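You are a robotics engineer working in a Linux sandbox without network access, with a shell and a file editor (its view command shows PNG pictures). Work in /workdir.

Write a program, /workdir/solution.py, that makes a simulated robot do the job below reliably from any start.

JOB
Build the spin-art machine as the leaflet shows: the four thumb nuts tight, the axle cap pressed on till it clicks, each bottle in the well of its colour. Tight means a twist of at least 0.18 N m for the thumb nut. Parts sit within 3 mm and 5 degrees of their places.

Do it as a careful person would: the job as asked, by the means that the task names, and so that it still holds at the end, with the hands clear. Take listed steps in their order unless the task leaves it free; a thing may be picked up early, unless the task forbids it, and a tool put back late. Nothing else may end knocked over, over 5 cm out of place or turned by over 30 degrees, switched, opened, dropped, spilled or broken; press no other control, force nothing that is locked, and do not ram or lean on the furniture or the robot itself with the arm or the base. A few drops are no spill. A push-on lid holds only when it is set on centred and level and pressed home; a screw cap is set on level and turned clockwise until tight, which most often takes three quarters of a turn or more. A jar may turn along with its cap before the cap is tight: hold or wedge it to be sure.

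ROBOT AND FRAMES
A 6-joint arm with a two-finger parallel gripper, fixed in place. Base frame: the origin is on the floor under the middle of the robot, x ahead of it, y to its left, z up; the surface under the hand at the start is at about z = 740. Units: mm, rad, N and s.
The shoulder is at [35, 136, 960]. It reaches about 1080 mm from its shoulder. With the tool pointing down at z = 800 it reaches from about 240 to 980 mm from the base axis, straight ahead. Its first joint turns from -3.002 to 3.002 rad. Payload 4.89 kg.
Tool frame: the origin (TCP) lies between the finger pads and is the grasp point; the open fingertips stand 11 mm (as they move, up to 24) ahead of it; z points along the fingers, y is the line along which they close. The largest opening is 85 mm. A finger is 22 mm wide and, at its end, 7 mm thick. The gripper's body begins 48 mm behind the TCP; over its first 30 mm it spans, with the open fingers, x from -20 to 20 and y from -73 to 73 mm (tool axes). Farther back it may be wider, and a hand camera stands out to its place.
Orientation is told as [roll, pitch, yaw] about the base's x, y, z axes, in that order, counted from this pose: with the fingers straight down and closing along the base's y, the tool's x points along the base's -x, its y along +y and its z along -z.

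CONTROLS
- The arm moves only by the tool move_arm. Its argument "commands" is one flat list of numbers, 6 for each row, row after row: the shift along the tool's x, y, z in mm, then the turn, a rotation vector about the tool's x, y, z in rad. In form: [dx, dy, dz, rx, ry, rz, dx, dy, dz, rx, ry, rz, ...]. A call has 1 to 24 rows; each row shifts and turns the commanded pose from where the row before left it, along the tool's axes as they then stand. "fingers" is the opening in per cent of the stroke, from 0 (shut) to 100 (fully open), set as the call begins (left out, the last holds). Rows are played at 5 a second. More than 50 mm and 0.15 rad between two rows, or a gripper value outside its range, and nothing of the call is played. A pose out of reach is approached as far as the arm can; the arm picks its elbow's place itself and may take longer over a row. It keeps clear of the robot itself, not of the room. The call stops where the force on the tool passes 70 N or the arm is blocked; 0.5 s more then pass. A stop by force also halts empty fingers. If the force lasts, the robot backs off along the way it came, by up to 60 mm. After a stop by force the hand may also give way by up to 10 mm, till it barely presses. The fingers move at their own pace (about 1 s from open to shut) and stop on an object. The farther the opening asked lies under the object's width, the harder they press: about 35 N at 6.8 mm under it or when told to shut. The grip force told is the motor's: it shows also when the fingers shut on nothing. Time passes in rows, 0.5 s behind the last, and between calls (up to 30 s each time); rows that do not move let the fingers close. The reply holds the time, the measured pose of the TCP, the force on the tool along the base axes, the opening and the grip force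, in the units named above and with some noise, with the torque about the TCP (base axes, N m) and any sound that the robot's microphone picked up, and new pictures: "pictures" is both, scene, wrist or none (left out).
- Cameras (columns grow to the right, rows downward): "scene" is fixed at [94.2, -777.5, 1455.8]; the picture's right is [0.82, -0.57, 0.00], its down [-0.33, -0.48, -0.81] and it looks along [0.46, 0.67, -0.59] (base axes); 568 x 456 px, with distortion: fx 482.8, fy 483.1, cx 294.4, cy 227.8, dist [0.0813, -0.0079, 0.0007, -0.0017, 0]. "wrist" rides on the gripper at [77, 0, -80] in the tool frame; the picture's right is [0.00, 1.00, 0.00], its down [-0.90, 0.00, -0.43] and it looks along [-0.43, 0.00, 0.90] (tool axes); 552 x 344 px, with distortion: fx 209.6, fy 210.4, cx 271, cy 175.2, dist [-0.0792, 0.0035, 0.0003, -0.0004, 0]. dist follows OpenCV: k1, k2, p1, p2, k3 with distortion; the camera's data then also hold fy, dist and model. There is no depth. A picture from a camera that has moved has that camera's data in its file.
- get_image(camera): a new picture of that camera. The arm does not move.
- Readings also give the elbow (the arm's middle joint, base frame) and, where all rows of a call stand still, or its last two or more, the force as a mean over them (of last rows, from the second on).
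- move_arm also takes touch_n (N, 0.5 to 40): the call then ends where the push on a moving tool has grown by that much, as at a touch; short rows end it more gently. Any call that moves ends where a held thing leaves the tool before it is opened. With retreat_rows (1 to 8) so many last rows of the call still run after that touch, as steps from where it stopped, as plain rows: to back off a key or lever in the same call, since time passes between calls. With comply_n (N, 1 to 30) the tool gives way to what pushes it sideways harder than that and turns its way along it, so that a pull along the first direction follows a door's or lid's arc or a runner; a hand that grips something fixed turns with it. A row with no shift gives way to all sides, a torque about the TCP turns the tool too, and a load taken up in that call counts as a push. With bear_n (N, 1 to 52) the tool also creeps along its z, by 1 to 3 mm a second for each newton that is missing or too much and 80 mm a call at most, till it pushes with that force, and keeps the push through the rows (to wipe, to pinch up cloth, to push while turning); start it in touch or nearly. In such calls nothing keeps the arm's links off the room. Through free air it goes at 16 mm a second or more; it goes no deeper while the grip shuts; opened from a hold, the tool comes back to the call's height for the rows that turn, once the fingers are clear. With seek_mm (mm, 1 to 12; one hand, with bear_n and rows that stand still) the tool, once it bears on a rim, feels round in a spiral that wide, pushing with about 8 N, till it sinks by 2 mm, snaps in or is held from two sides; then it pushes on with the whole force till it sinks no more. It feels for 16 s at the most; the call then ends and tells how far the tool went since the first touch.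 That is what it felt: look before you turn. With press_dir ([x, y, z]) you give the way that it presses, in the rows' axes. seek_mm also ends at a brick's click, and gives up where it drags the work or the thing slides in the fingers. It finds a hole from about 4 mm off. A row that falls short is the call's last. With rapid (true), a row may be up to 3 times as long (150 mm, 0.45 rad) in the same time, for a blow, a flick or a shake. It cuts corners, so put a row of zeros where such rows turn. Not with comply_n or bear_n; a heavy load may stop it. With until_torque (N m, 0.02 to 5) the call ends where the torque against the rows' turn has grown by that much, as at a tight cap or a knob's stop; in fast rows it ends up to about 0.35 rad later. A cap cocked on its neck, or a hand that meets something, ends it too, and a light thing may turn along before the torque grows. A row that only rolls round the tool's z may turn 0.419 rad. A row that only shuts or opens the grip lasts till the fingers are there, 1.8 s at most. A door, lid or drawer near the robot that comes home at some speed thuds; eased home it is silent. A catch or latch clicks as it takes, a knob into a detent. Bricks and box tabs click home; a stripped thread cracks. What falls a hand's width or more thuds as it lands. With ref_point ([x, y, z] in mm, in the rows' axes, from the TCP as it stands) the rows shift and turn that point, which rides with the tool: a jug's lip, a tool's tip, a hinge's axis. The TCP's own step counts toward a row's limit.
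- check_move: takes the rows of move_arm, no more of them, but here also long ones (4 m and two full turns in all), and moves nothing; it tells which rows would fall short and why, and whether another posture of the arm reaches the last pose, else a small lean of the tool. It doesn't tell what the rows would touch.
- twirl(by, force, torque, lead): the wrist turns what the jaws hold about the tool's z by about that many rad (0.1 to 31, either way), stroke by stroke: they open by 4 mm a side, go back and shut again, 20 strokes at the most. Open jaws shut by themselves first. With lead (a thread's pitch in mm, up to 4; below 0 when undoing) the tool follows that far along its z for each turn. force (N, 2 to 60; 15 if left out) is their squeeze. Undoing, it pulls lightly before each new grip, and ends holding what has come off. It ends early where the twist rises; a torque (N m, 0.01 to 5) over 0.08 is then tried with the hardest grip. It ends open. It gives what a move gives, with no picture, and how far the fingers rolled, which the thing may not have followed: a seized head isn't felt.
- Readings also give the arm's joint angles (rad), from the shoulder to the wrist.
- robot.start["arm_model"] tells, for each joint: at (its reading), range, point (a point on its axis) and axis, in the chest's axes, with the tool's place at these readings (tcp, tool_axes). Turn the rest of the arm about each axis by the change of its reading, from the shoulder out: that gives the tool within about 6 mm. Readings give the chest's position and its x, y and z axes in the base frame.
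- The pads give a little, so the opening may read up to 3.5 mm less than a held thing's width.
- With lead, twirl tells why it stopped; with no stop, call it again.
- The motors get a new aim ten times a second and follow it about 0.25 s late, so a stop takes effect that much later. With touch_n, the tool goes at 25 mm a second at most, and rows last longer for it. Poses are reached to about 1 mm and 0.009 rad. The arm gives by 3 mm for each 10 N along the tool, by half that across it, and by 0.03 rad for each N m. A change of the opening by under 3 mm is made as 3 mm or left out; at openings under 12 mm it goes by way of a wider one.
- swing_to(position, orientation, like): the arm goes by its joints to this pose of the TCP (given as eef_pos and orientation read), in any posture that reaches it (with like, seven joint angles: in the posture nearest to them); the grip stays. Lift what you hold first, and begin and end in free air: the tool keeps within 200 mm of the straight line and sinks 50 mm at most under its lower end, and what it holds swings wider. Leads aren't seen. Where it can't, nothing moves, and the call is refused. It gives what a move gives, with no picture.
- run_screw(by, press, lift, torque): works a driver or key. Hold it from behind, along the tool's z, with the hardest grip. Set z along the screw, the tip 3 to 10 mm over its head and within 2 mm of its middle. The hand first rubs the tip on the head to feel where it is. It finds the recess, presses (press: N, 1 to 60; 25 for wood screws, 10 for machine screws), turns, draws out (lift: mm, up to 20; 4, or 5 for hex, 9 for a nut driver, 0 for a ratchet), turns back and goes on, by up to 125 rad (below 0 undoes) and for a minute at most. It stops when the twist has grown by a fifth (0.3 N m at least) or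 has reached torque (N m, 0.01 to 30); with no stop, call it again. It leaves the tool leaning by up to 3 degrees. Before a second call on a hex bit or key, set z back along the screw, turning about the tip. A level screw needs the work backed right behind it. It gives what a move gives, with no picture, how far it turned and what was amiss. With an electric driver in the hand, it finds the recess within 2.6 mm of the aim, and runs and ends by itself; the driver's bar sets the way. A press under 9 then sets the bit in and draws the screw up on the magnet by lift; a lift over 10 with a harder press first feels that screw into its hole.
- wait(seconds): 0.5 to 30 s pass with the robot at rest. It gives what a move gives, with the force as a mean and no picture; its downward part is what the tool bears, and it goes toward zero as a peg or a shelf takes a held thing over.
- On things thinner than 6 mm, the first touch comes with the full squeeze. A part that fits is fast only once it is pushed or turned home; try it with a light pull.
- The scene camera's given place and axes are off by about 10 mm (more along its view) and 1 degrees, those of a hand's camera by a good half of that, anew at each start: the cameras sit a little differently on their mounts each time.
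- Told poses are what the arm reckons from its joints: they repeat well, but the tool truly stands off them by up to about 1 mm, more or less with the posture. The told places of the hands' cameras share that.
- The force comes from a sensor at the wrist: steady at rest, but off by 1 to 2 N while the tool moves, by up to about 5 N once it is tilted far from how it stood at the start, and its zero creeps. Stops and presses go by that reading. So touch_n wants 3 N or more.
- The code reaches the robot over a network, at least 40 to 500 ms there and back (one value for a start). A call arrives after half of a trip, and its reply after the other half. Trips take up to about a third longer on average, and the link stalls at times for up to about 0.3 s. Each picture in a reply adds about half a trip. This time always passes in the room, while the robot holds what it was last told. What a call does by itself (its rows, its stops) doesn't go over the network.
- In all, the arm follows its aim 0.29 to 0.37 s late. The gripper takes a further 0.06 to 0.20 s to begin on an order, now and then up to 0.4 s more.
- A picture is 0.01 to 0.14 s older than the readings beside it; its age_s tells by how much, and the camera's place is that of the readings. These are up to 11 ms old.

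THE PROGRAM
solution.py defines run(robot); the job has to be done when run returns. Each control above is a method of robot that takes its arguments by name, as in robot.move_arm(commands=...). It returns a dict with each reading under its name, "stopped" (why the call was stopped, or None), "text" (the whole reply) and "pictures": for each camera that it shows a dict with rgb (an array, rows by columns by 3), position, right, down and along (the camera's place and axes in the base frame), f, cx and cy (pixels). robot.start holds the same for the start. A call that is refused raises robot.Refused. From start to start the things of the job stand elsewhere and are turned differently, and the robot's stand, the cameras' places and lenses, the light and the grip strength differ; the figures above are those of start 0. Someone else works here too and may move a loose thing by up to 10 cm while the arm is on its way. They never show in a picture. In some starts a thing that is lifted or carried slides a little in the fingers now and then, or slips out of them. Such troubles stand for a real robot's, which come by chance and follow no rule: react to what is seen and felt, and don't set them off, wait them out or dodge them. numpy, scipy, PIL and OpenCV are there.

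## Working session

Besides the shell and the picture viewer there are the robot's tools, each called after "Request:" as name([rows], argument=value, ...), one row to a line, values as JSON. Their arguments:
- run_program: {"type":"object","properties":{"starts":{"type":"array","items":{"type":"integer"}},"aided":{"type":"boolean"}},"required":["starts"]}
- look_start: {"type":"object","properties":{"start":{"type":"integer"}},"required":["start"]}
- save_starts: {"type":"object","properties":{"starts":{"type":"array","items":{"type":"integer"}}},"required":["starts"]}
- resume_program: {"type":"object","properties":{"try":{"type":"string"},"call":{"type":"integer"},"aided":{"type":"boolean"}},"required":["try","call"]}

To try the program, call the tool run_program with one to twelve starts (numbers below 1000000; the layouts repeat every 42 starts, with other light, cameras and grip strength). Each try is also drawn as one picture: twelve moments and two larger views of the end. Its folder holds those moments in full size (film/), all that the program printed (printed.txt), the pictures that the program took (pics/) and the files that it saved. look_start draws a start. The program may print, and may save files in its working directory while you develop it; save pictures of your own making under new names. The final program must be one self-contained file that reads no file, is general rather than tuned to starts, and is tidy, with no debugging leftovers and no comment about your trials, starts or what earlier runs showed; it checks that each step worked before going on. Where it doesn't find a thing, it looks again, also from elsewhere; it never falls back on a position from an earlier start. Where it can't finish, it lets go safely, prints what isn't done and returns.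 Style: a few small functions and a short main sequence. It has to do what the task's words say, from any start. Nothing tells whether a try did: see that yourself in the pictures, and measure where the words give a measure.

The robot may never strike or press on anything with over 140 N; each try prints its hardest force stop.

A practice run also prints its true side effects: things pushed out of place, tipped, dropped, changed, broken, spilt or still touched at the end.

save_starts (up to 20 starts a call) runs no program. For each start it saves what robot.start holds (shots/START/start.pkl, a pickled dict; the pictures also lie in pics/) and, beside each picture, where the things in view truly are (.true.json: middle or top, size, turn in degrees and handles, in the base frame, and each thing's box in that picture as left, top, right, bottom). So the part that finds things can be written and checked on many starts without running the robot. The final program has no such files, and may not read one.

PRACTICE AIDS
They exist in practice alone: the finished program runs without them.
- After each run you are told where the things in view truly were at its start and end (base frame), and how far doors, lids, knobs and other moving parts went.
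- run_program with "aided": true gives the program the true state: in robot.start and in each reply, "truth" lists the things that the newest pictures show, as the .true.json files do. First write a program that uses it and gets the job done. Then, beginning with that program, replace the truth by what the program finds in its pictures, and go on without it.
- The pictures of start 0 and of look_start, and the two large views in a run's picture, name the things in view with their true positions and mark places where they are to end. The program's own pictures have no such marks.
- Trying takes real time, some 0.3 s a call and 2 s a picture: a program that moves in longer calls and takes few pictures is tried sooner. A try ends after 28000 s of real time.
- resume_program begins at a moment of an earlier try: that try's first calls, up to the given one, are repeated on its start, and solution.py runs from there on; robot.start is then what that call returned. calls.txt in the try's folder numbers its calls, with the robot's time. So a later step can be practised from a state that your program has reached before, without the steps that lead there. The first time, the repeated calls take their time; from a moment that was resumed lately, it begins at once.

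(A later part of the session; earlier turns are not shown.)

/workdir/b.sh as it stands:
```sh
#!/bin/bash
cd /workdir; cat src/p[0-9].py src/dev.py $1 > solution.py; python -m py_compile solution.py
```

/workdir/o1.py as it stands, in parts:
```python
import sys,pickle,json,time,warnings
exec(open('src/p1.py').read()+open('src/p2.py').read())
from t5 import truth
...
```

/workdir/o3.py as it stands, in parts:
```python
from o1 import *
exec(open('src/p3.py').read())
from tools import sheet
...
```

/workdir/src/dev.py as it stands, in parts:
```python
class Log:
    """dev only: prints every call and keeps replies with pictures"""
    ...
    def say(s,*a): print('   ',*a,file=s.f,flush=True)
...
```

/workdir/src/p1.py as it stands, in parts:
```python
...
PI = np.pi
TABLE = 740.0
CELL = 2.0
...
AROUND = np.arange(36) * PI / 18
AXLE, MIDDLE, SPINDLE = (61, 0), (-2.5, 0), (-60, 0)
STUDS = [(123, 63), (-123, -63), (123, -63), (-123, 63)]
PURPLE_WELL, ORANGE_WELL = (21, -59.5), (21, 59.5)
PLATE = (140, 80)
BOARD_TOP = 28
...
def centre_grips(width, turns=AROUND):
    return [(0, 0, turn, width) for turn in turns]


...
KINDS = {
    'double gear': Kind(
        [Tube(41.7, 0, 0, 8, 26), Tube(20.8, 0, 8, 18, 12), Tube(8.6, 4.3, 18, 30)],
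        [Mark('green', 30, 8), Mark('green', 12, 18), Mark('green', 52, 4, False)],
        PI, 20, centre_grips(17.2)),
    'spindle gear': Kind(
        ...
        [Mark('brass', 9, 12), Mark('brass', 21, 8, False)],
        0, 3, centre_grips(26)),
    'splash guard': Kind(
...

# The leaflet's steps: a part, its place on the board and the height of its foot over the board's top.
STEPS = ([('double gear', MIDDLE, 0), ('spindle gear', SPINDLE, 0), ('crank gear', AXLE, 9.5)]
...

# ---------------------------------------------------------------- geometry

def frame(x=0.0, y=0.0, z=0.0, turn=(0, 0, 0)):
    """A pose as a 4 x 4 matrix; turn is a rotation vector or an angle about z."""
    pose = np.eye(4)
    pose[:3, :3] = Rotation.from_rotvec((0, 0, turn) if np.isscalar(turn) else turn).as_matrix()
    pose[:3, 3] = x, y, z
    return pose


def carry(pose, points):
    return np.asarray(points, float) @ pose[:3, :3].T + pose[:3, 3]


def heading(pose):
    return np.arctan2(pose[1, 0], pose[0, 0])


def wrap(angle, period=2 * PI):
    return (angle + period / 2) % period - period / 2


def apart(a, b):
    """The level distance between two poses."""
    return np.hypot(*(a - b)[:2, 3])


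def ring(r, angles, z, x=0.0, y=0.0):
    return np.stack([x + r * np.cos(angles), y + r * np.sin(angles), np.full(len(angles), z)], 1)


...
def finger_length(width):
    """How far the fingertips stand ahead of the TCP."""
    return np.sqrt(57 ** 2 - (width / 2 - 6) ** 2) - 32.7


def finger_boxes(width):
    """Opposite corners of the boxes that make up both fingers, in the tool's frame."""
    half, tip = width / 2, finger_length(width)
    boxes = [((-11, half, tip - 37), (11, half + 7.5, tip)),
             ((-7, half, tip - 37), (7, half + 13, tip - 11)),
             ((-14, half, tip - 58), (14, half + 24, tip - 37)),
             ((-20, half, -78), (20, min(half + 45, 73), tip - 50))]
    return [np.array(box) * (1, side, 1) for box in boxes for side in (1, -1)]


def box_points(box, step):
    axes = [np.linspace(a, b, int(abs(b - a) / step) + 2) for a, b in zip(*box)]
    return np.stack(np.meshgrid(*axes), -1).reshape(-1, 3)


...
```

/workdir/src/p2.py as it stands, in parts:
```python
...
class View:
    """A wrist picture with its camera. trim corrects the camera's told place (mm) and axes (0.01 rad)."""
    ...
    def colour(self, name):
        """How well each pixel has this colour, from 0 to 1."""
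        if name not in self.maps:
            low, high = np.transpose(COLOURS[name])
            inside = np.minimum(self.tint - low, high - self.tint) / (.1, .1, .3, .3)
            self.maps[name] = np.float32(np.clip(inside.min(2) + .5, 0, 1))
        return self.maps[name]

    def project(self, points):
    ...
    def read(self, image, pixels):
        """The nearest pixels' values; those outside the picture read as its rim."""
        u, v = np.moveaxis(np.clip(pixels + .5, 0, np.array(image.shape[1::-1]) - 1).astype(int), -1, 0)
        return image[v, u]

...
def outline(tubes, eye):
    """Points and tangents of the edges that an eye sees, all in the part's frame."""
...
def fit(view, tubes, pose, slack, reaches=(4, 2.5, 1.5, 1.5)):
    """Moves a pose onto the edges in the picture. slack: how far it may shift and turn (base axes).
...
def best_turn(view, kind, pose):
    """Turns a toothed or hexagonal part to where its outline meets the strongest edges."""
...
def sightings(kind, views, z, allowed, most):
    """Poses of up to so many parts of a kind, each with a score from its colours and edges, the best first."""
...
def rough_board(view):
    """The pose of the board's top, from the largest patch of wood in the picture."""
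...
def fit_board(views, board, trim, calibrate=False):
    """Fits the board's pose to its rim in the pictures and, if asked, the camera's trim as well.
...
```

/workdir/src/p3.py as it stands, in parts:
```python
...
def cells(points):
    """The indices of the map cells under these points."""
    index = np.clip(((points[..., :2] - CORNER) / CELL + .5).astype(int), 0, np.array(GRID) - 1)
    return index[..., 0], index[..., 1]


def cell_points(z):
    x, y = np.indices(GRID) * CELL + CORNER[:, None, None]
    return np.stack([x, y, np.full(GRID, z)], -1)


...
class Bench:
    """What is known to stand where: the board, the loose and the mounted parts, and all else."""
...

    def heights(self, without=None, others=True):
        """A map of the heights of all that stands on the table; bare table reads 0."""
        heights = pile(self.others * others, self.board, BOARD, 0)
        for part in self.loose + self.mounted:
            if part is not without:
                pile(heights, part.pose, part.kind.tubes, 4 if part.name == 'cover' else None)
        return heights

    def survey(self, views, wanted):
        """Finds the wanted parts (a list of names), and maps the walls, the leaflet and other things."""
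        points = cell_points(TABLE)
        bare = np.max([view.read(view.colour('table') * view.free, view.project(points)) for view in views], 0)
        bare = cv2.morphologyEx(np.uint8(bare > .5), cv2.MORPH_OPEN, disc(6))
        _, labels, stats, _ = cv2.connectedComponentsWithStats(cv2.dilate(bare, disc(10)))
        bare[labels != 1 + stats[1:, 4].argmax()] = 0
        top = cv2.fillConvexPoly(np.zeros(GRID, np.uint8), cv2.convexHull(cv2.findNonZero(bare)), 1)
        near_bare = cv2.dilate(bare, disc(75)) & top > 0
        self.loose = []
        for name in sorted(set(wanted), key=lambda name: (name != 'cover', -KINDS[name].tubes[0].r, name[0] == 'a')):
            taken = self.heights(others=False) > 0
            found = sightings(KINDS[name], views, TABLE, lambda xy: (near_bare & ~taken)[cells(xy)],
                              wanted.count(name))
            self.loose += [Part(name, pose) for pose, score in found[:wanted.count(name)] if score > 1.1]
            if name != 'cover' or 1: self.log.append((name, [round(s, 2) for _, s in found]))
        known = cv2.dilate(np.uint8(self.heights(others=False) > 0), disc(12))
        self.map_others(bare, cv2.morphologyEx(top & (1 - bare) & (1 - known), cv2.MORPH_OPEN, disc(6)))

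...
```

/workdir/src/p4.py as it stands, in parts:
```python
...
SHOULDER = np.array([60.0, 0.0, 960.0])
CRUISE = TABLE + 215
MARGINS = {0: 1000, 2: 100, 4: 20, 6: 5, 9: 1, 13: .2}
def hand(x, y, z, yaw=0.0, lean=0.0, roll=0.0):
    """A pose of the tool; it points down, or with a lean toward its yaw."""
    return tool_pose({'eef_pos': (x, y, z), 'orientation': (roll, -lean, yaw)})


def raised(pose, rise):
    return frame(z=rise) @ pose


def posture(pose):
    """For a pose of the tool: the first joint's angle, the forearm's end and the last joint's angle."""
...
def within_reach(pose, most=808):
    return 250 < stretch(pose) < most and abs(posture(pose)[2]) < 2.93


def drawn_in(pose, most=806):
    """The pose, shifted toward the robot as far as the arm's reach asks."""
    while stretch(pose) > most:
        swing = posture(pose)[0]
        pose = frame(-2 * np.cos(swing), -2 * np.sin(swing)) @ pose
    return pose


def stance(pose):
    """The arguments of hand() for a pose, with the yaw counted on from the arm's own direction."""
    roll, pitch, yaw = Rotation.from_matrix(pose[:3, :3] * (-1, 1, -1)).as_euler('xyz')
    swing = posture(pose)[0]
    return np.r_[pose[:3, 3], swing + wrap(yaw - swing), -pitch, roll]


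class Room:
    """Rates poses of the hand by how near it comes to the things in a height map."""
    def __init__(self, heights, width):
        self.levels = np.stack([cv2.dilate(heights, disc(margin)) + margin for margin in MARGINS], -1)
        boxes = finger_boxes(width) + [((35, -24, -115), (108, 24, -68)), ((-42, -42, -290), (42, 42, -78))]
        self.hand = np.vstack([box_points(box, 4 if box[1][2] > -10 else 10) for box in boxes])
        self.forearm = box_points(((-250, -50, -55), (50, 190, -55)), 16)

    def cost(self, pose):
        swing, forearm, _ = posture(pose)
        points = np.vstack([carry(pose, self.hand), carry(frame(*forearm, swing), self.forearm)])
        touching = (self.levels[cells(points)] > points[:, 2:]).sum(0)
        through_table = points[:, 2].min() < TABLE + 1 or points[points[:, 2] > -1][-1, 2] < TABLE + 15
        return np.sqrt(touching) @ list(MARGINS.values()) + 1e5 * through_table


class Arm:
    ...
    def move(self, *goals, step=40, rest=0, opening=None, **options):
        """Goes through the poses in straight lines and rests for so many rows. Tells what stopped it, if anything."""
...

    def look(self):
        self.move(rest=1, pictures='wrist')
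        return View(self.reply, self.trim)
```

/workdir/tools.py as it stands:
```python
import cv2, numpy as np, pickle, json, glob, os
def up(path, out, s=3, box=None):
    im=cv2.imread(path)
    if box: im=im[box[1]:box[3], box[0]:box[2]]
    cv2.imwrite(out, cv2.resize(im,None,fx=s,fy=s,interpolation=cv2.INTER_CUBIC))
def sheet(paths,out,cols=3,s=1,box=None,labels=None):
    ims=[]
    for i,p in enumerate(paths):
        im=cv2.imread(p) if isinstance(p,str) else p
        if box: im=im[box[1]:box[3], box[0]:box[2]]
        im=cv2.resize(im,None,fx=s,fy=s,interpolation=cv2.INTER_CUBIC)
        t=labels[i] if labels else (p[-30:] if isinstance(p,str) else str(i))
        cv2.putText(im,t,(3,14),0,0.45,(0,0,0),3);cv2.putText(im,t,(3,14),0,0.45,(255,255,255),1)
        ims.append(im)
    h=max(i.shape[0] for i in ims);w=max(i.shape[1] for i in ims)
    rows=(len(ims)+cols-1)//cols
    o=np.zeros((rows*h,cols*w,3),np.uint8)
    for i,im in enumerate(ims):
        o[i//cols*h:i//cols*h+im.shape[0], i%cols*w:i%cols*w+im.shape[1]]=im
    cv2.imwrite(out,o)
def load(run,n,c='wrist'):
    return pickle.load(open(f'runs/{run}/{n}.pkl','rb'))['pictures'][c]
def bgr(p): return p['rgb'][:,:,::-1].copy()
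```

```bash
cd /workdir && grep err runs/009_start0/log.txt | cut -c1-90; for s in 0 8 11; do grep -A4 touch$ runs/009_start$s/log.txt | grep '#' | cut -c1-330 | head -$((s==0?12:12)) | sed 's/move_arm//; s/ o=\[[^]]*\]//; s/ T=\[[^]]*\]//' | cut -c1-$((s==0?260:120)); done
```

```text
    err [ 0.2  -0.29 -0.2   5.11  2.   -2.  ] q6 1.582 1.581
    err [ 0.3  -0.59 -0.1   7.11  2.   -3.  ] q6 1.58 1.58
    err [ 0.4  -0.49 -0.1   7.11  2.   -3.  ] q6 1.58 1.58
    err [ 0.4  -0.49  0.    7.11  2.   -3.  ] q6 1.58 1.58
    err [-0.34 -0.82  1.4   4.98  0.    5.  ] q6 -1.674 -1.676
    err [-0.34 -0.72  1.4   4.98 -0.    7.  ] q6 -1.674 -1.674
    err [-0.44 -0.72  0.9   4.98  0.    5.  ] q6 -1.674 -1.674
    err [-0.34 -0.72  1.    4.98  0.    5.  ] q6 -1.674 -1.674
    err [-0.36 -0.42  1.3   8.5  -5.    2.  ] q6 -0.235 -0.234
    err [-0.56 -0.02  1.2   8.5  -7.    2.  ] q6 -0.234 -0.234
    err [-0.46  0.08  1.7   8.5  -5.    1.  ] q6 -0.234 -0.234
    err [-0.46 -0.02  1.7   8.5  -5.    1.  ] q6 -0.234 -0.234
    err [-0.27  0.06  0.5   4.05  3.   -5.  ] q6 1.973 1.972
    err [-0.37 -0.04  0.7   4.05  3.   -5.  ] q6 1.973 1.972
    err [-0.67  0.46  0.6   4.05  3.   -5.  ] q6 1.973 1.972
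    err [-0.67  0.46  0.6   4.05  3.   -5.  ] q6 1.973 1.972
    err [ 0.25 -0.2   1.3   5.38 -2.   -2.  ] q6 -1.256 -1.255
    err [ 0.55 -0.1   1.6   5.38 -2.   -2.  ] q6 -1.256 -1.253
    err [ 0.45  0.    1.5   5.38 -2.   -2.  ] q6 -1.255 -1.253
    err [ 0.45  0.    1.7   5.38 -2.   -2.  ] q6 -1.255 -1.253
    err [-0.24  0.1   1.3   5.16 -5.   -7.  ] q6 -0.16 -0.159
    err [-0.04  0.1   1.2   5.16 -7.   -5.  ] q6 -0.16 -0.161
    err [ 0.16  0.4   0.7   5.16 -5.   -5.  ] q6 -0.16 -0.162
    err [ 0.26  0.4   0.8   5.16 -5.   -5.  ] q6 -0.16 -0.162
#30  n=15 {'touch_n': 4} -> t=59.8 p=[560.1, 140.6, 792.3] F=[-0.4, 0.9, 2.2] w=0.0 g=27.0 stop=stopped in row 9: the force on the tool changed by as much as was asked; the commanded pose now lies on the row's line, as far along as the tool got stopped in row 
#31  n=3 {} -> t=61.2 p=[560.1, 140.6, 792.4] F=[0.07, 1.06, 0.89] w=0.0 g=28.0 stop=None 
#32  n=4 {} -> t=62.8 p=[559.8, 140.6, 792.4] F=[-0.75, 1.17, 3.33] w=0.0 g=25.3 stop=None 
#33  n=4 {} -> t=64.4 p=[559.8, 140.6, 792.3] F=[-1.32, 0.76, 5.98] w=0.0 g=24.9 stop=None 
#37  n=16 {'touch_n': 4} -> t=71.7 p=[650.1, -39.8, 792.9] F=[0.3, 0.2, -0.3] w=0.0 g=28.1 stop=stopped in row 9: the force on the tool changed by as much as was asked; the commanded pose now lies on the row's line, as far along as the tool got stopped in row 
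#38  n=3 {} -> t=73.1 p=[650.2, -39.9, 792.9] F=[0.07, 0.11, -0.1] w=0.0 g=28.5 stop=None 
#39  n=4 {} -> t=74.7 p=[650.0, -39.9, 792.8] F=[-0.74, 0.37, 2.39] w=0.0 g=28.1 stop=None 
#40  n=4 {} -> t=76.3 p=[650.0, -39.9, 792.7] F=[-1.08, 0.42, 4.91] w=0.0 g=24.7 stop=None 
#44  n=16 {'touch_n': 4} -> t=83.0 p=[560.1, -39.0, 792.7] F=[0.3, -0.1, 0.9] w=0.0 g=28.0 stop=stopped in row 9: the force on the tool changed by as much as was asked; the commanded pose now lies on the row's line, as far along as the tool got stopped in row 
#45  n=3 {} -> t=84.4 p=[560.1, -39.0, 792.7] F=[0.28, 0.03, 0.9] w=0.0 g=27.9 stop=None 
#46  n=4 {} -> t=86.2 p=[560.1, -39.0, 792.6] F=[-0.45, 0.16, 3.1] w=0.0 g=28.3 stop=None 
#47  n=4 {} -> t=87.8 p=[560.1, -39.0, 792.6] F=[-1.21, 0.31, 5.84] w=0.0 g=25.4 stop=None 
#30  n=16 {'touch_n': 4} -> t=60.0 p=[698.8, 127.4, 790.7] F=[-1.0, 0.6, 2.1] w=0.0 g=33.6 stop=stopped in row 11: the f
#31  n=3 {} -> t=61.4 p=[698.7, 127.4, 790.7] F=[-0.09, 0.45, -0.61] w=0.0 g=33.2 stop=None 
#32  n=4 {} -> t=63.0 p=[698.6, 127.4, 790.7] F=[-1.1, 0.55, 2.22] w=0.0 g=33.2 stop=None 
#33  n=4 {} -> t=64.5 p=[698.7, 127.4, 790.6] F=[-1.45, 0.6, 4.51] w=0.0 g=32.1 stop=None 
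#37  n=15 {'touch_n': 4} -> t=71.8 p=[789.2, -52.4, 790.8] F=[-0.3, -0.5, 1.1] w=0.0 g=32.3 stop=stopped in row 10: the 
#38  n=3 {} -> t=73.2 p=[789.2, -52.5, 790.9] F=[-0.72, -0.44, 0.67] w=0.0 g=33.3 stop=None 
#39  n=4 {} -> t=74.9 p=[789.0, -52.4, 790.8] F=[-1.45, -0.35, 2.97] w=0.0 g=31.4 stop=None 
#40  n=4 {} -> t=76.4 p=[789.0, -52.4, 790.8] F=[-1.42, -0.32, 5.15] w=0.0 g=32.3 stop=None 
#44  n=15 {'touch_n': 4} -> t=83.0 p=[698.9, -52.1, 792.7] F=[-1.1, 0.5, 0.5] w=0.0 g=33.7 stop=stopped in row 9: the fo
#45  n=3 {} -> t=84.4 p=[698.9, -52.3, 793.0] F=[-1.07, 0.1, 0.43] w=0.0 g=33.8 stop=None 
#46  n=4 {} -> t=86.0 p=[698.7, -52.4, 792.9] F=[-0.28, 1.21, 2.41] w=0.0 g=34.1 stop=None 
#47  n=4 {} -> t=87.5 p=[698.8, -52.2, 792.6] F=[-1.43, 1.05, 4.65] w=0.0 g=33.8 stop=None 
#30  n=16 {'touch_n': 4} -> t=62.5 p=[604.1, 227.0, 792.4] F=[0.1, -0.5, 0.8] w=0.0 g=17.8 stop=stopped in row 10: the f
#31  n=3 {} -> t=64.0 p=[604.0, 227.0, 792.4] F=[0.02, -0.3, 0.64] w=0.0 g=17.9 stop=None 
#32  n=4 {} -> t=65.6 p=[604.0, 227.0, 792.4] F=[-0.53, -0.33, 2.86] w=0.0 g=17.9 stop=None 
#33  n=4 {} -> t=67.3 p=[604.0, 227.1, 792.4] F=[-1.14, -0.4, 5.37] w=0.0 g=12.3 stop=None 
#37  n=16 {'touch_n': 4} -> t=75.0 p=[693.9, 47.7, 792.5] F=[0.4, 0.1, 0.9] w=0.0 g=17.6 stop=stopped in row 10: the for
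#38  n=3 {} -> t=76.5 p=[693.9, 47.7, 792.5] F=[0.12, 0.02, 0.39] w=0.0 g=17.8 stop=None 
#39  n=4 {} -> t=79.1 p=[693.9, 47.6, 792.5] F=[-1.46, 0.43, 3.66] w=0.0 g=15.6 stop=None 
#40  n=4 {} -> t=80.8 p=[693.9, 47.6, 792.5] F=[-2.0, 0.46, 7.93] w=0.0 g=12.3 stop=None 
#44  n=16 {'touch_n': 4} -> t=88.5 p=[604.6, 47.8, 794.8] F=[0.1, 0.8, 1.0] w=0.0 g=17.2 stop=stopped in row 8: the forc
#45  n=3 {} -> t=90.0 p=[604.6, 47.7, 794.9] F=[0.02, 0.3, 0.62] w=0.0 g=17.8 stop=None 
#46  n=4 {} -> t=91.7 p=[604.6, 47.8, 795.0] F=[-0.26, 0.36, 3.12] w=0.0 g=18.0 stop=None 
#47  n=4 {} -> t=93.4 p=[604.7, 47.7, 794.9] F=[1.13, 2.9, 5.32] w=0.0 g=17.7 stop=None 
```

```bash
cd /workdir && python - <<'E'
s=open('src/p1.py').read()
s=s.replace("73), tip - 50))]","73), tip - 44))]").replace("0, 3, centre_grips(26)","0, 4, centre_grips(26)")
a=s.index("# The leaflet's steps");b=s.index("# ---------------------------------------------------------------- geometry")
s=s[:a]+'''# The leaflet's steps: a part, its place on the board, and over the board's top the height of its foot
# when seated and when it first meets what it goes on.
Step = namedtuple('Step', 'name place seat entry')
STEPS = [Step(*step) for step in (
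    ('double gear', MIDDLE, 0, 29), ('spindle gear', SPINDLE, 0, 25), ('crank gear', AXLE, 9.5, 71),
    *(('spacer', stud, 0, 48) for stud in STUDS), ('cover', (0, 0), 32, 71),
    *(('thumb nut', stud, 36, 48) for stud in STUDS),
    ('splash guard', SPINDLE, 36, 58), ('turntable', SPINDLE, 48, 76), ('canvas', SPINDLE, 56, 68),
    ('crank', AXLE, 45.5, 71), ('axle cap', AXLE, 61, 71),
    ('purple bottle', PURPLE_WELL, 36, 52), ('orange bottle', ORANGE_WELL, 36, 52))]


'''+s[b:]
open('src/p1.py','w').write(s)
s=open('src/p3.py').read()
s=s.replace("""            if name != 'cover' or 1: self.log.append((name, [round(s, 2) for _, s in found]))
""","")
s=s.replace("""    def heights(self, without""","""    @property
    def table(self):
        return self.board[2, 3] - BOARD_TOP

    def heights(self, without""")
s=s.replace("found = sightings(KINDS[name], views, TABLE,","found = sightings(KINDS[name], views, self.table,")
open('src/p3.py','w').write(s)
s=open('src/p4.py').read()
s=s.replace("""    def look(self):""","""    def settle(self, goal, point=(0, 0, 0)):
        \"\"\"Nudges the tool until it, and a point that rides with it, stand as the goal has them.\"\"\"
        points = [(0, 0, 0), point]
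        for _ in range(5):
            self.move(goal, step=20)
            if np.abs(carry(self.pose, points) - carry(goal, points))[:, :2].max() < .3:
                return

    def look(self):""")
s=s.replace("""        through_table = points[:, 2].min() < TABLE + 1 or points[points[:, 2] > -1][-1, 2] < TABLE + 15
        return np.sqrt(touching) @ list(MARGINS.values()) + 1e5 * through_table""","""        return np.sqrt(touching) @ list(MARGINS.values()) + 1e5 * (points[self.body:, 2].min() < TABLE + 10)""")
s=s.replace("""        boxes = finger_boxes(width) + [((35, -24, -115), (108, 24, -68)), ((-42, -42, -290), (42, 42, -78))]
        self.hand = np.vstack([box_points(box, 4 if box[1][2] > -10 else 10) for box in boxes])
""","""        fingers = [box_points(box, 4 if box[1][2] > -5 else 9) for box in finger_boxes(width)]
        camera, body = ((35, -24, -115), (108, 24, -68)), ((-42, -42, -290), (42, 42, -78))
        self.hand = np.vstack(fingers + [box_points(camera, 12), box_points(body, 14)])
        self.body = sum(map(len, fingers))
""")
open('src/p4.py','w').write(s)
E
cat > src/p5.py <<'E'
# ---------------------------------------------------------------- the job

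GAP = 10
ON_TABLE = (2, 2, 0, 0, 0, .1)


class Trouble(Exception):
    """A step went wrong."""


def grip_pose(part, grip, lean=0.0):
    x, y, turn, width = grip
    between_pads = carry(part.pose, (x, y, part.kind.tip + 8 * np.cos(lean) + 11 * abs(np.sin(lean))))
    return hand(*between_pads, heading(part.pose) + turn, lean) @ frame(z=8 - finger_length(width))


def hover_pose(pose):
    return raised(pose, max(TABLE + 118 - pose[2, 3], 55))


def best_seat(room, kind, seat, held):
    """The cost and the pose of the tool that puts a held part on its seat with the most room."""
    turns = np.arange(0, 6.2, kind.period or PI / 6)
    poses = [seat @ frame(turn=turn) @ np.linalg.inv(held) for turn in turns]
    return min(((room.cost(pose) + .3 * abs(posture(pose)[2]) + 1e6 * (not within_reach(pose)), pose)
                for pose in poses), key=lambda option: option[0])


class Builder:
    def __init__(self, robot):
        self.arm, self.bench = Arm(robot), None
        self.say = robot.say

    def travel(self, goal, **options):
        """Goes up, back from the leaflet, across and down to a pose."""
        def gate(pose):
            x, y = self.bench.board[:2, 3]
            shift = min(x + 60 - pose[0, 3], 0), np.clip(pose[1, 3], y - 250, y + 250) - pose[1, 3]
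            return frame(*shift) @ pose

        start, end = (raised(pose, max(CRUISE - pose[2, 3], 0)) for pose in (self.arm.pose, goal))
        path = [hover_pose(self.arm.pose)] * int(self.arm.pose[2, 3] < TABLE + 110)
        if apart(start, end) > 25 or np.abs(start - end)[:3, :3].max() > .2:
            path += [drawn_in(pose) for pose in (start, gate(start), gate(end), end)]
        stopped = self.arm.move(*path, goal, **options)
        if stopped:
            raise Trouble(stopped)

    def find_board(self):
        for x, y in ((560, 130), (680, 130), (560, -100), (560, 350), (440, 130)):
            self.arm.move(hand(x, y, 1100), opening=85)
            board = rough_board(self.arm.look())
            if board is not None:
                return board
        raise Trouble('the board is not to be seen')

    def calibrate(self):
        """Finds the board and the camera's true place on the hand. Gives the pictures of the whole table."""
        arm = self.arm
        self.bench = Bench(self.find_board())
        wide, close = self.look_around(), []
        x, y = self.bench.board[:2, 3]
        for z, yaw in ((1000, 0), (890, 0), (890, 1.3), (890, 2.4), (890, -1.3)):
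            arm.move(hand(x, y, z, yaw), rest=1)
            close.append(arm.look())
        board, arm.trim, _ = fit_board(wide + close, self.bench.board, arm.trim, calibrate=True)
        collars = [sum(view.read(view.colour('brass'), view.project(carry(pose, ring(8, AROUND, 9, *AXLE)))).sum()
                       for view in close) for pose in (board, board @ frame(turn=PI))]
        board = board @ frame(turn=PI * np.argmax(collars))
        board[2, 3] = self.feel_height(board @ frame(-20, 45))
        self.bench.board, arm.trim, agree = fit_board(wide + close, board, arm.trim, calibrate=True)
        self.say('board', self.bench.board[:3, 3], np.degrees(heading(self.bench.board)), arm.trim, agree, collars)
        if agree < 400:
            raise Trouble('the board is not seen well enough')
        return wide

    def feel_height(self, spot_pose):
        above = hand(*spot_pose[:3, 3], wrap(heading(spot_pose) + PI / 2, PI)) @ frame(z=-finger_length(0))
        self.arm.move(raised(above, 100), raised(above, 14), opening=0)
        touched = self.arm.move(raised(above, -8), step=1, touch_n=4)
        height = self.arm.pose[2, 3] - finger_length(0)
        self.arm.move(raised(above, 100))
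        if not touched:
            raise Trouble('the board is not felt')
        return height

    def look_around(self):
        x, y = self.bench.board[:2, 3]
        views = []
        for dx, dy in ((-200, 0), (-200, 300), (50, 330), (50, 0), (50, -330), (-200, -300)):
            self.arm.move(hover_pose(self.arm.pose) if self.arm.pose[2, 3] < 900 else self.arm.pose,
                          drawn_in(hand(x + dx, y + dy, 1020)), opening=85)
            views.append(self.arm.look())
        return views

    def plan_grip(self, part, seat):
        """The grip and lean with the most room, upright if the arm reaches that far."""
        room = Room(self.bench.heights(without=part), part.kind.grips[0][3] + GAP)
        for leans in ([0.0], np.radians(np.r_[-55:-4:5, 5:25:5])):
            options = []
            for grip in part.kind.grips:
                for lean in leans:
                    pose = grip_pose(part, grip, lean)
                    if within_reach(pose) and within_reach(hover_pose(pose)):
                        cost = room.cost(pose) + .3 * abs(posture(pose)[2]) + 10 * abs(lean)
                        options.append((cost, grip, lean))
            options = sorted(options)[:16]
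            if options and options[0][0] < MARGINS[0]:
                break
        if not options:
            raise Trouble(f'the {part.name} is out of reach')

        def total(option):
            cost, grip, lean = option
            held = np.linalg.inv(grip_pose(part, grip)) @ part.pose
            return cost + (0 if lean else .2 * best_seat(room, part.kind, seat, held)[0])

        best = min(options, key=total)
        self.say('plan', part.name, part.pose[:2, 3], 'cost', round(best[0], 1), round(total(best), 1), np.array(best[1]), np.degrees(best[2]))
        return best[1:]

    def sight(self, part):
        """Looks at a loose part from where the hand is and updates its pose. Tells whether it was seen."""
        view = self.arm.look()
        taken = self.bench.heights(without=part) > TABLE + 17
        found = sightings(part.kind, [view], self.bench.table,
                          lambda xy: (np.hypot(*(xy - part.pose[:2, 3]).T) < 190) & ~taken[cells(xy)], 1)
        self.say('sight', [(p[:2, 3], round(s, 2)) for p, s in found])
        pose, score = max(found, key=lambda f: f[1] - apart(f[0], part.pose) / 400, default=(None, 0))
        if score < 1.1:
            return False
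        pose = fit(view, part.kind.tubes, pose, ON_TABLE)[0]
        part.pose, share = fit(view, part.kind.tubes, best_turn(view, part.kind, pose), ON_TABLE, (1.5, 1.5))
        self.say('fit', part.pose[:3, 3], round(np.degrees(heading(part.pose)), 1), round(share, 2))
        return True

    def pick(self, part, seat):
        """Takes a loose part. Gives its pose in the tool's frame and whether the hand leans."""
        arm = self.arm
        for _ in range(4):
            grip, lean = self.plan_grip(part, seat)
            expected = grip_pose(part, grip, lean)
            self.travel(hover_pose(expected), opening=grip[3] + GAP)
            if not self.sight(part):
                raise Trouble(f'the {part.name} is not where it was')
            turn = stance(expected)[3] - heading(part.pose)
            grip = min((g for g in part.kind.grips), key=lambda g: abs(wrap(g[2] - turn))
                       + apart(grip_pose(part, g, lean), expected) / 100)
            pose = grip_pose(part, grip, lean)
            if apart(pose, expected) < 8:
                break
        arm.move(hover_pose(pose), raised(pose, part.kind.tubes[-1].top + 8 - part.kind.tip))
        if arm.move(pose, step=4, touch_n=5):
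            raise Trouble(f'the fingers met something beside the {part.name}')
        arm.move(rest=3, opening=grip[3] - (3 if 'bottle' in part.name else 8))
        view = arm.look()
        self.say('width', arm.width, 'for', grip[3], 'err', stance(arm.pose) - stance(pose))
        if abs(arm.width + 1.5 - grip[3]) > 3.5:
            raise Trouble(f'the {part.name} is not in the fingers')
        guess = arm.pose @ np.linalg.inv(pose) @ part.pose
        guess = frame(*guess[:2, 3], part.pose[2, 3], heading(guess))
        part.pose, share = fit(view, part.kind.tubes, guess, (1, 1, 0, 0, 0, .03))
        self.say('gripped', (np.linalg.inv(arm.pose) @ part.pose)[:3, 3], 'nominal', (np.linalg.inv(arm.pose) @ guess)[:3, 3], 'turn', round(np.degrees(wrap(heading(part.pose) - heading(guess))), 2), round(share, 2))
        return np.linalg.inv(arm.pose) @ part.pose, lean != 0

    def let_go(self, gap=7):
        self.arm.move(rest=3, opening=max(self.arm.width + 1.5 + gap, 13))
        self.arm.move(raised(self.arm.pose, 30), step=10)

    def set_aside(self, part, held):
        """Puts a held part down on a free spot where the hand can take it upright."""
        arm = self.arm
        heights = self.bench.heights(without=part)
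        room = Room(heights, arm.width + GAP)
        size = max(np.hypot(tube.x, tube.y) + tube.r for tube in part.kind.tubes)
        size = np.hypot(*PLATE) - 25 if part.name == 'cover' else size
        spots = cell_points(self.bench.table)[::8, ::8].reshape(-1, 3)
        space = (cv2.distanceTransform(np.uint8(heights == 0), cv2.DIST_L2, 5) * CELL - size)[cells(spots)]
        out = np.hypot(*(spots - SHOULDER)[:, :2].T)
        fine = (spots[:, 0] > 380) & (out < 800) & (space > 20)
        rating = np.linalg.norm(spots - self.bench.board[:3, 3], axis=1) - 6 * np.minimum(space, 50)
        for x, y, z in spots[fine][rating[fine].argsort()]:
            bearing = [np.arctan2(*(p - SHOULDER[:2])[::-1]) for p in (np.array([x, y]), part.pose[:2, 3])]
            place = frame(x, y, z, heading(part.pose) + bearing[0] - bearing[1])
            pose = place @ np.linalg.inv(held)
            if within_reach(pose) and room.cost(pose) < 5:
                break
        else:
            raise Trouble('there is no free spot on the table')
        self.say('aside', place[:2, 3])
        self.travel(raised(pose, 12))
        arm.move(raised(pose, -4), step=1, touch_n=3)
        self.say('gap', arm.pose[2, 3] - pose[2, 3])
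        self.let_go(GAP)
        part.pose = place

    def in_hand(self, part, held):
        view = self.arm.look()
        for name, slack in (('xy', (1, 1, 0, 0, 0, .03)), ('all', (2, 2, 2, .05, .05, .05))):
            pose, share = fit(view, part.kind.tubes, self.arm.pose @ held, slack)
            d = np.linalg.inv(self.arm.pose) @ pose @ np.linalg.inv(held)
            self.say('in hand', name, (np.linalg.inv(self.arm.pose) @ pose - held)[:3, 3], np.degrees(Rotation.from_matrix(d[:3, :3]).as_rotvec()), round(share, 2))
        return held

    def mount(self, step):
        arm, bench = self.arm, self.bench
        seat = bench.board @ frame(*step.place, step.seat)
        part = min((p for p in bench.loose if p.name == step.name), key=lambda p: apart(p.pose, seat))
        held, leaning = self.pick(part, seat)
        if leaning:
            self.set_aside(part, held)
            held, leaning = self.pick(part, seat)
        room = Room(bench.heights(without=part), arm.width + 8)
        cost, pose = best_seat(room, part.kind, seat, held)
        self.travel(raised(pose, 90 - step.seat))
        held = self.in_hand(part, held)
        depth = step.entry - step.seat
        arm.settle(raised(pose, depth + 4), carry(held, (-140, 0, 0)) if step.name == 'cover' else (0, 0, 0))
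        self.say('seat cost', round(cost, 1), 'err', stance(arm.pose) - stance(raised(pose, depth + 4)))
        arm.move(raised(arm.pose, pose[2, 3] - arm.pose[2, 3] - 3), step=2, touch_n=6)
        gap = arm.pose[2, 3] - pose[2, 3]
        self.say('RESULT', step.name, 'gap', round(gap, 1))
        self.finish(step, part, pose, gap)
        part.pose = pose @ held
        bench.loose.remove(part)
        bench.mounted.append(part)
        arm.move(raised(pose, 70))
        seen, share = fit(arm.look(), part.kind.tubes, part.pose, ON_TABLE)
        self.say('after', (np.linalg.inv(seat) @ seen)[:3, 3], round(np.degrees(wrap(heading(seen) - heading(part.pose))), 1), round(share, 2))

    def finish(self, step, part, pose, gap):
        self.let_go()


E
cat > exp/e6.py <<'E'
def run(robot):
    robot=Log(robot);B=Builder(robot)
    views=B.calibrate();B.bench.survey(views,[s.name for s in STEPS])
    for step in STEPS[:8]:
        robot.say('=====',step.name)
        try: B.mount(step)
        except Trouble as e: robot.say('TROUBLE',e);break
E
./b.sh exp/e6.py
```

```text
(no output)
```

Request:
run_program(starts=[0])

```text
start 0: the program ran to its end; ended at 311 s after 153 calls; force stops 0; side effects: none; picture: runs/010_start0/film.png
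truly, at the start (base frame, mm): spindle gear middle [382.0, -232.0, 769.0], turned -68.0 degrees; double gear middle [394.0, -378.0, 755.0], turned -108.0 degrees; crank gear middle [534.0, -203.0, 765.0], turned -80.0 degrees; spacer middle [492.0, 166.0, 756.0], turned -46.0 degrees; spacer middle [725.0, 175.0, 756.0], turned -25.0 degrees; spacer middle [444.0, 40.0, 756.0], turned -56.0 degrees; spacer middle [738.0, 129.0, 756.0], turned 51.0 degrees; gear cover middle [628.0, 320.0, 750.0], turned 0.0 degrees; splash guard middle [708.0, -229.0, 760.0], turned -91.0 degrees; turntable middle [740.0, -416.0, 750.0], turned -172.0 degrees; round canvas middle [391.0, 486.0, 748.0], turned 91.0 degrees; crank middle [737.0, -92.0, 760.0], turned -84.0 degrees; dropper bottle middle [821.0, 474.0, 780.0], turned -117.0 degrees; dropper bottle middle [353.0, 352.0, 780.0], turned 142.0 degrees; thumb nut middle [395.0, 143.0, 746.0], turned -64.0 degrees; thumb nut middle [453.0, -13.0, 746.0], turned -129.0 degrees
truly, at the end (base frame, mm): spindle gear middle [608.0, 100.0, 797.0], turned -4.0 degrees; double gear middle [608.0, 43.0, 783.0], turned -90.0 degrees; crank gear middle [608.0, -21.0, 803.0], turned -136.0 degrees; spacer middle [545.0, 163.0, 784.0], turned -16.0 degrees; spacer middle [671.0, 163.0, 784.0], turned -42.0 degrees; spacer middle [545.0, -83.0, 784.0], turned -114.0 degrees; spacer middle [671.0, -83.0, 784.0], turned 31.0 degrees; gear cover middle [609.0, 41.0, 818.0], turned -90.0 degrees; splash guard middle [708.0, -229.0, 760.0], turned -91.0 degrees; turntable middle [740.0, -416.0, 750.0], turned -172.0 degrees; round canvas middle [391.0, 486.0, 748.0], turned 91.0 degrees; crank middle [737.0, -92.0, 760.0], turned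 -84.0 degrees; dropper bottle middle [821.0, 474.0, 780.0], turned -117.0 degrees; dropper bottle middle [353.0, 352.0, 780.0], turned 142.0 degrees; thumb nut middle [395.0, 143.0, 746.0], turned -64.0 degrees; thumb nut middle [453.0, -13.0, 746.0], turned -129.0 degrees
```

```bash
cd /workdir && grep -v '^#' runs/010_start0/log.txt | cut -c1-200; grep 'stop=st' runs/010_start0/log.txt | cut -c1-200
```

```text
    board [608.55  39.98 768.72] -90.08409133632797 [-6.92  1.84  2.33 -0.03  0.44  1.74] 1287 [np.float32(0.0), np.float32(155.22997)]
    ===== double gear
    plan double gear [ 395.07 -378.82] cost 0.0 0.9 [ 0.    0.    5.24 17.2 ] 0.0
    sight [(array([ 395.15, -378.59]), np.float64(1.38))]
    fit [ 394.69 -378.83  740.72] 72.3 0.71
    width 17.6 for 17.2 err [ 0.31 -0.47 -0.06  0.   -0.   -0.  ]
    gripped [-0.07  1.19 44.18] nominal [ 0.   -0.   44.18] turn -0.14 0.62
    in hand xy [-0.34 -0.05 -0.  ] [-0.    0.   -0.08] 0.6
    in hand all [-0.6  -0.06  0.26] [ 0.16 -0.61  0.01] 0.63
    seat cost 7.9 err [ 0.14 -0.13 -0.3  -0.    0.    0.01]
    RESULT double gear gap -0.0
    after [0.29 0.32 0.  ] 0.8 0.65
    ===== spindle gear
    plan spindle gear [ 383.25 -230.72] cost 0.0 1.2 [ 0.    0.    5.41 14.  ] 0.0
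    sight [(array([ 384.8 , -232.65]), np.float64(1.28))]
    fit [ 383.5  -231.63  740.72] 22.2 0.52
    width 16.0 for 14 err [ 0.1  -0.07  0.19 -0.    0.01  0.  ]
    gripped [-0.09  0.69 50.49] nominal [ 0.   -0.   50.48] turn -0.79 0.53
    in hand xy [ 0.35 -0.53  0.  ] [ 0.   -0.   -1.09] 0.54
    in hand all [-0.39 -0.56  1.18] [ 0.39 -0.13 -0.8 ] 0.55
    seat cost 12.3 err [-0.4  -0.62 -0.4   0.    0.   -0.  ]
    RESULT spindle gear gap 24.5
    after [-0.08  0.02  0.  ] -5.5 0.55
    ===== crank gear
    plan crank gear [ 534.12 -202.81] cost 0.0 0.5 [ 0.    0.    5.59 21.8 ] 0.0
    sight [(array([ 535.09, -203.4 ]), np.float64(1.33))]
    fit [ 534.85 -203.31  740.72] 28.1 0.73
    width 21.4 for 21.8 err [ 0.45 -0.59 -0.51 -0.    0.   -0.  ]
    gripped [ 0.28  1.24 39.58] nominal [-0.   -0.   39.58] turn 0.04 0.64
    in hand xy [ 0.15  0.63 -0.01] [-0.   -0.   -0.19] 0.55
    in hand all [ 0.84  0.31 -1.4 ] [ 0.09  0.4  -0.02] 0.69
    seat cost 3.1 err [ 0.1  -0.17  0.1   0.    0.    0.  ]
    RESULT crank gear gap 51.8
    after [1.54 0.27 0.  ] 1.9 0.62
    ===== spacer
    plan spacer [738.53 129.1 ] cost 0.1 0.7 [ 0.    0.    5.93 17.6 ] 0.0
    sight [(array([739.48, 128.48]), np.float64(1.78)), (array([734.95, 182.87]), np.float64(0.89))]
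    fit [739.41 128.37 740.72] -0.5 0.78
    width 17.6 for 17.6 err [ 0.09 -0.07 -0.15  0.   -0.    0.  ]
    gripped [-0.6   0.4  36.08] nominal [ 0.    0.   36.08] turn 0.0 0.79
    in hand xy [-0.01  0.78  0.  ] [-0.    0.   -0.01] 0.71
    in hand all [ 0.49  1.21 -0.89] [-1.01 -0.54 -0.01] 0.76
    seat cost 3.5 err [ 0.52  0.26  0.5  -0.01 -0.   -0.  ]
    RESULT spacer gap 46.9
    after [0.72 0.15 0.  ] 0.3 0.61
    ===== spacer
    plan spacer [492.52 166.64] cost 0.0 0.6 [ 0.    0.    0.17 17.6 ] 0.0
    sight [(array([493.25, 166.27]), np.float64(1.58)), (array([450.46,  29.43]), np.float64(0.84))]
    fit [492.8  166.06 740.72] 0.7 0.83
    width 17.9 for 17.6 err [-0.2   0.14 -0.45  0.    0.    0.  ]
    gripped [-1.28 -0.22 35.79] nominal [-0.    0.   35.78] turn 0.01 0.56
    in hand xy [ 0.28 -0.22  0.  ] [-0.   -0.    0.02] 0.77
    in hand all [ 1.22 -0.32 -1.67] [-0.16 -1.18 -0.05] 0.81
    seat cost 3.3 err [-0.17 -0.19 -0.4   0.    0.01 -0.  ]
    RESULT spacer gap -0.1
    after [ 0.37 -0.23  0.  ] -2.0 0.57
    ===== spacer
    plan spacer [444.69  40.12] cost 0.1 0.7 [ 0.    0.    5.76 17.6 ] 0.0
    sight [(array([444.98,  40.59]), np.float64(1.72)), (array([567.66, 182.51]), np.float64(0.9)), (array([301.74, -75.29]), np.float64(0.81))]
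    fit [444.82  40.49 740.72] 0.4 0.8
    width 17.9 for 17.6 err [-0.22  0.31 -0.45 -0.    0.   -0.  ]
    gripped [-1.21  1.28 35.78] nominal [-0.   -0.   35.78] turn -0.0 0.76
    in hand xy [ 0.95  0.02 -0.  ] [-0.   -0.   -0.03] 0.89
    in hand all [-0.28  0.41  1.47] [-0.57  0.07  0.01] 0.89
    seat cost 3.8 err [-0.06 -0.3  -0.4  -0.    0.    0.  ]
    RESULT spacer gap 35.3
    after [0.87 0.57 0.  ] -1.7 0.63
    ===== spacer
    plan spacer [725.99 174.81] cost 0.0 0.6 [ 0.    0.    0.17 17.6 ] 0.0
    sight [(array([726.43, 174.19]), np.float64(1.89))]
    fit [726.29 174.17 740.72] -0.3 0.95
    width 17.9 for 17.6 err [-0.19  0.33 -0.55  0.    0.   -0.  ]
    gripped [-1.12  0.08 35.69] nominal [-0.   -0.   35.68] turn 0.0 0.64
    in hand xy [ 0.49 -0.05 -0.  ] [ 0. -0.  0.] 0.73
    in hand all [0.26 0.26 0.34] [-0.75  0.18  0.  ] 0.71
    seat cost 3.2 err [ 0.    0.01 -0.1  -0.    0.   -0.  ]
    RESULT spacer gap 35.1
    after [-0.05  0.68  0.  ] -3.3 0.59
    ===== cover
    plan cover [628.42 318.76] cost 0.4 0.4 [-60.     0.     1.57  29.6 ] 0.0
    sight [(array([628.33, 319.25]), np.float64(1.54))]
    fit [628.33 319.25 740.72] -0.4 0.55
    width 30.0 for 29.6 err [-0.43  0.36 -0.83 -0.    0.   -0.01]
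    gripped [  0.3  -60.51  28.59] nominal [ -0.   -60.    28.58] turn -0.26 0.37
    in hand xy [-1.02  0.78 -0.01] [-0.   -0.   -0.28] 0.45
    in hand all [-0.92  1.06 -0.92] [ 0.23 -0.98 -0.29] 0.6
    seat cost 2.3 err [ 0.05  0.16  0.3   0.   -0.   -0.  ]
    RESULT cover gap 7.2
    after [-0.79  1.25  0.  ] -1.8 0.32
#27 move_arm n=22 {'touch_n': 4} -> t=56.5 p=[653.5, 59.5, 792.7] o=[0.002, -0.003, -0.004] F=[0.4, -0.1, 0.1] T=[0.01, 0.0, 0.01] w=0.0 g=28.1 stop=stopped in row 18: the force on the tool changed by
#38 move_arm n=18 {'touch_n': 6} -> t=94.6 p=[608.6, 41.0, 812.9] o=[-0.002, -0.002, -0.693] F=[1.1, 0.1, 0.6] T=[-0.08, 0.0, 0.02] w=17.6 g=24.0 stop=stopped in row 18: the force on the tool changed 
#56 move_arm n=16 {'touch_n': 6} -> t=126.2 p=[608.7, 99.1, 843.7] o=[0.002, -0.014, 0.363] F=[0.5, -0.1, -0.6] T=[0.02, 0.05, 0.0] w=16.0 g=30.6 stop=stopped in row 5: the force on the tool changed b
#71 move_arm n=24 {'touch_n': 6} -> t=154.4 p=[607.2, -22.5, 869.6] o=[-0.005, -0.002, -1.749] F=[-0.1, -0.3, -0.8] T=[-0.04, 0.0, 0.0] w=21.4 g=33.6 stop=stopped in row 9: the force on the tool chang
#89 move_arm n=24 {'touch_n': 6} -> t=185.1 p=[671.3, -83.7, 851.7] o=[-0.005, 0.004, -1.403] F=[0.1, -0.7, 0.6] T=[-0.11, -0.03, 0.0] w=17.6 g=24.8 stop=stopped in row 6: the force on the tool change
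#106 move_arm n=4 {'touch_n': 6} -> t=219.2 p=[545.1, 162.6, 804.4] o=[0.002, -0.007, 0.7] F=[0.2, 0.5, 0.6] T=[-0.07, 0.01, 0.01] w=17.9 g=26.1 stop=stopped in row 4: the force on the tool changed by
#120 move_arm n=24 {'touch_n': 6} -> t=247.4 p=[544.9, -82.7, 839.8] o=[0.0, -0.009, -1.573] F=[0.3, -0.2, 0.6] T=[-0.03, 0.09, 0.03] w=17.9 g=24.3 stop=stopped in row 11: the force on the tool change
#134 move_arm n=24 {'touch_n': 6} -> t=274.8 p=[671.0, 162.5, 839.5] o=[-0.002, -0.01, 0.173] F=[0.9, 0.9, 0.2] T=[-0.14, 0.01, 0.0] w=17.9 g=24.3 stop=stopped in row 11: the force on the tool changed
#149 move_arm n=24 {'touch_n': 6} -> t=305.8 p=[609.0, 100.1, 836.2] o=[-0.024, -0.004, 0.005] F=[-0.6, -0.2, -2.2] T=[0.12, -0.12, 0.02] w=30.0 g=34.1 stop=stopped in row 22: the force on the tool ch
```

View /workdir/runs/010_start0/film.png

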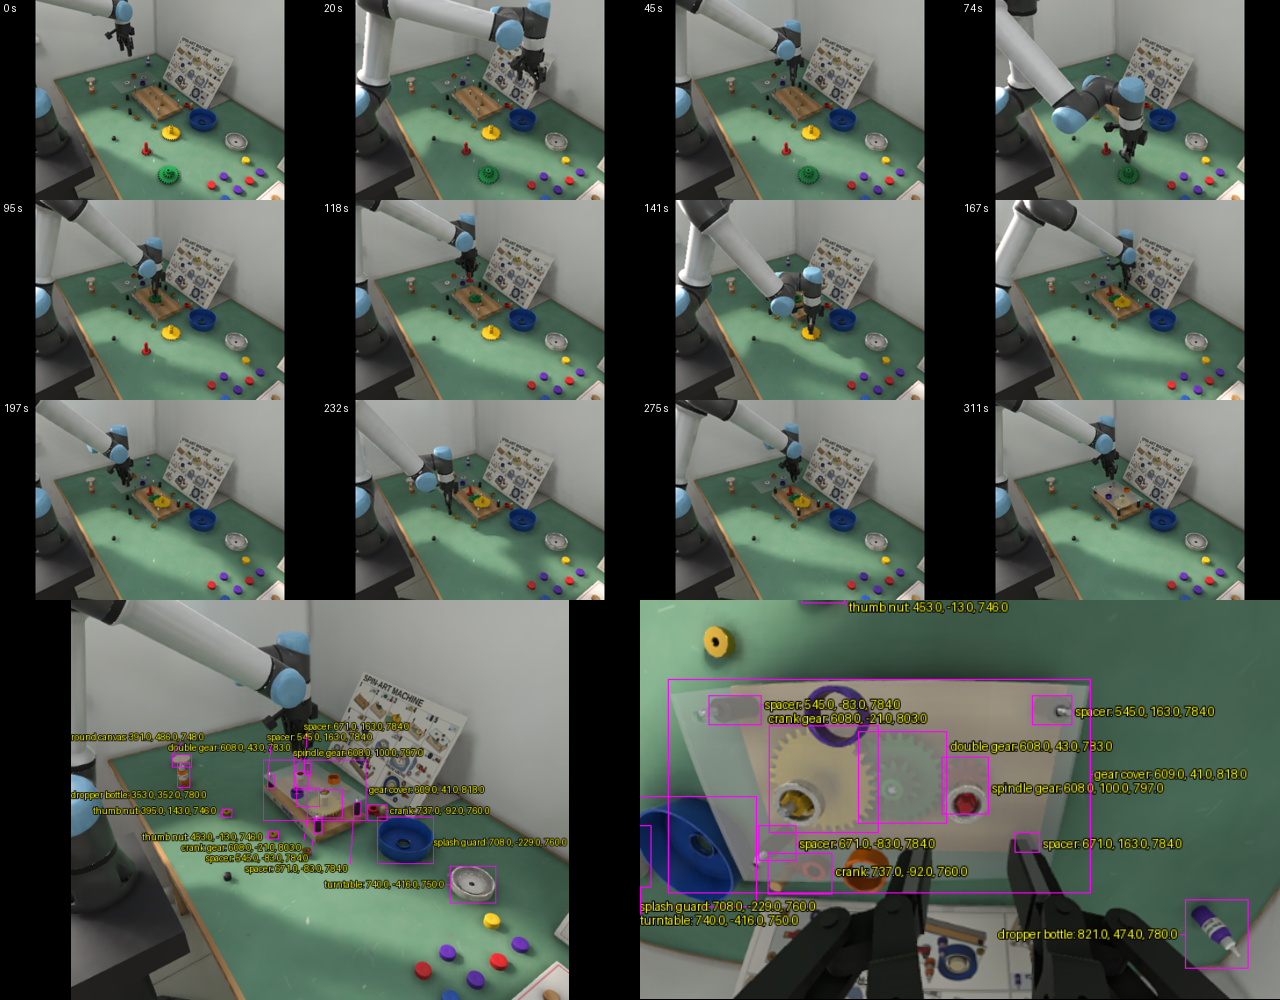

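```bash
cd /workdir && cat > dv.py <<'E'
import sys,pickle,json,time,re,glob
for k in range(1,6): exec(open(f'/workdir/src/p{k}.py').read())
from tools import sheet
np.set_printoptions(precision=2,suppress=True,linewidth=200)
def rep(run,n): return pickle.load(open(f'/workdir/runs/{run}/r{n}.pkl','rb'))
def nums(s): return np.array([float(x) for x in re.findall(r'-?\d+\.?\d*(?:e-?\d+)?',s)])
def info(run):
    l=[l for l in open(f'/workdir/runs/{run}/log.txt') if l.strip().startswith('board')][0];x=nums(l.split('np.')[0])
    return frame(*x[:3],np.radians(x[3])),x[4:10]
def marks(run,key):
    """(last picture number, step name, line) for log lines starting with key"""
    out=[];n=0;name=''
    for l in open(f'/workdir/runs/{run}/log.txt'):
        if l.startswith('#') and 'pictures' in l[:90]: n=int(l[1:].split()[0])
        t=l.strip()
        if t.startswith('====='): name=t[6:]
        if t.startswith(key): out.append((n,name,t))
    return out
def draw(v,tubes,pose,w=380,pad=10,gain=True,dots=True):
    P,_=outline(tubes,carry(np.linalg.inv(pose),v.eye));uv=v.project(carry(pose,P));ok=v.read(v.free,uv)>0
    lo=np.clip(uv.min(0)-pad,0,[540,330]).astype(int);hi=np.clip(uv.max(0)+pad,lo+8,[551,343]).astype(int)
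    s=w/(hi-lo).max();im=v.picture['rgb'][lo[1]:hi[1],lo[0]:hi[0],::-1].astype(np.float32)
    im=np.uint8(255*np.clip(im/np.percentile(im,99.5),0,1)**.7);im=cv2.resize(im,None,fx=s,fy=s,interpolation=cv2.INTER_CUBIC)
    if dots:
      for p,o in zip(uv,ok): cv2.circle(im,tuple(np.round(((p-lo+0.5)*s-0.5)*4).astype(int)),3,(255,255,0) if o else (255,0,255),-1,cv2.LINE_AA,2)
    return im
E
cat > o6.py <<'E'
from dv import *
run=sys.argv[1];b,trim=info(run);ims=[];labs=[]
F=marks(run,'fit')
for (n,name,t),(n2,_,t2),(n0,_,t0) in zip(marks(run,'gripped'),marks(run,'in hand xy'),F):
    v=View(rep(run,n),trim);x=nums(t);f=nums(t0);K=KINDS[name]
    pose=frame(*carry(v.tool,x[:3])[:2],f[2],np.radians(f[3]+x[6]))
    ims.append(draw(v,K.tubes,pose));labs.append(f'{name} {x[:2]}')
sheet(ims,'v/a.png',4,labels=labs)
E
python o6.py 010_start0
```

```text
(no output)
```

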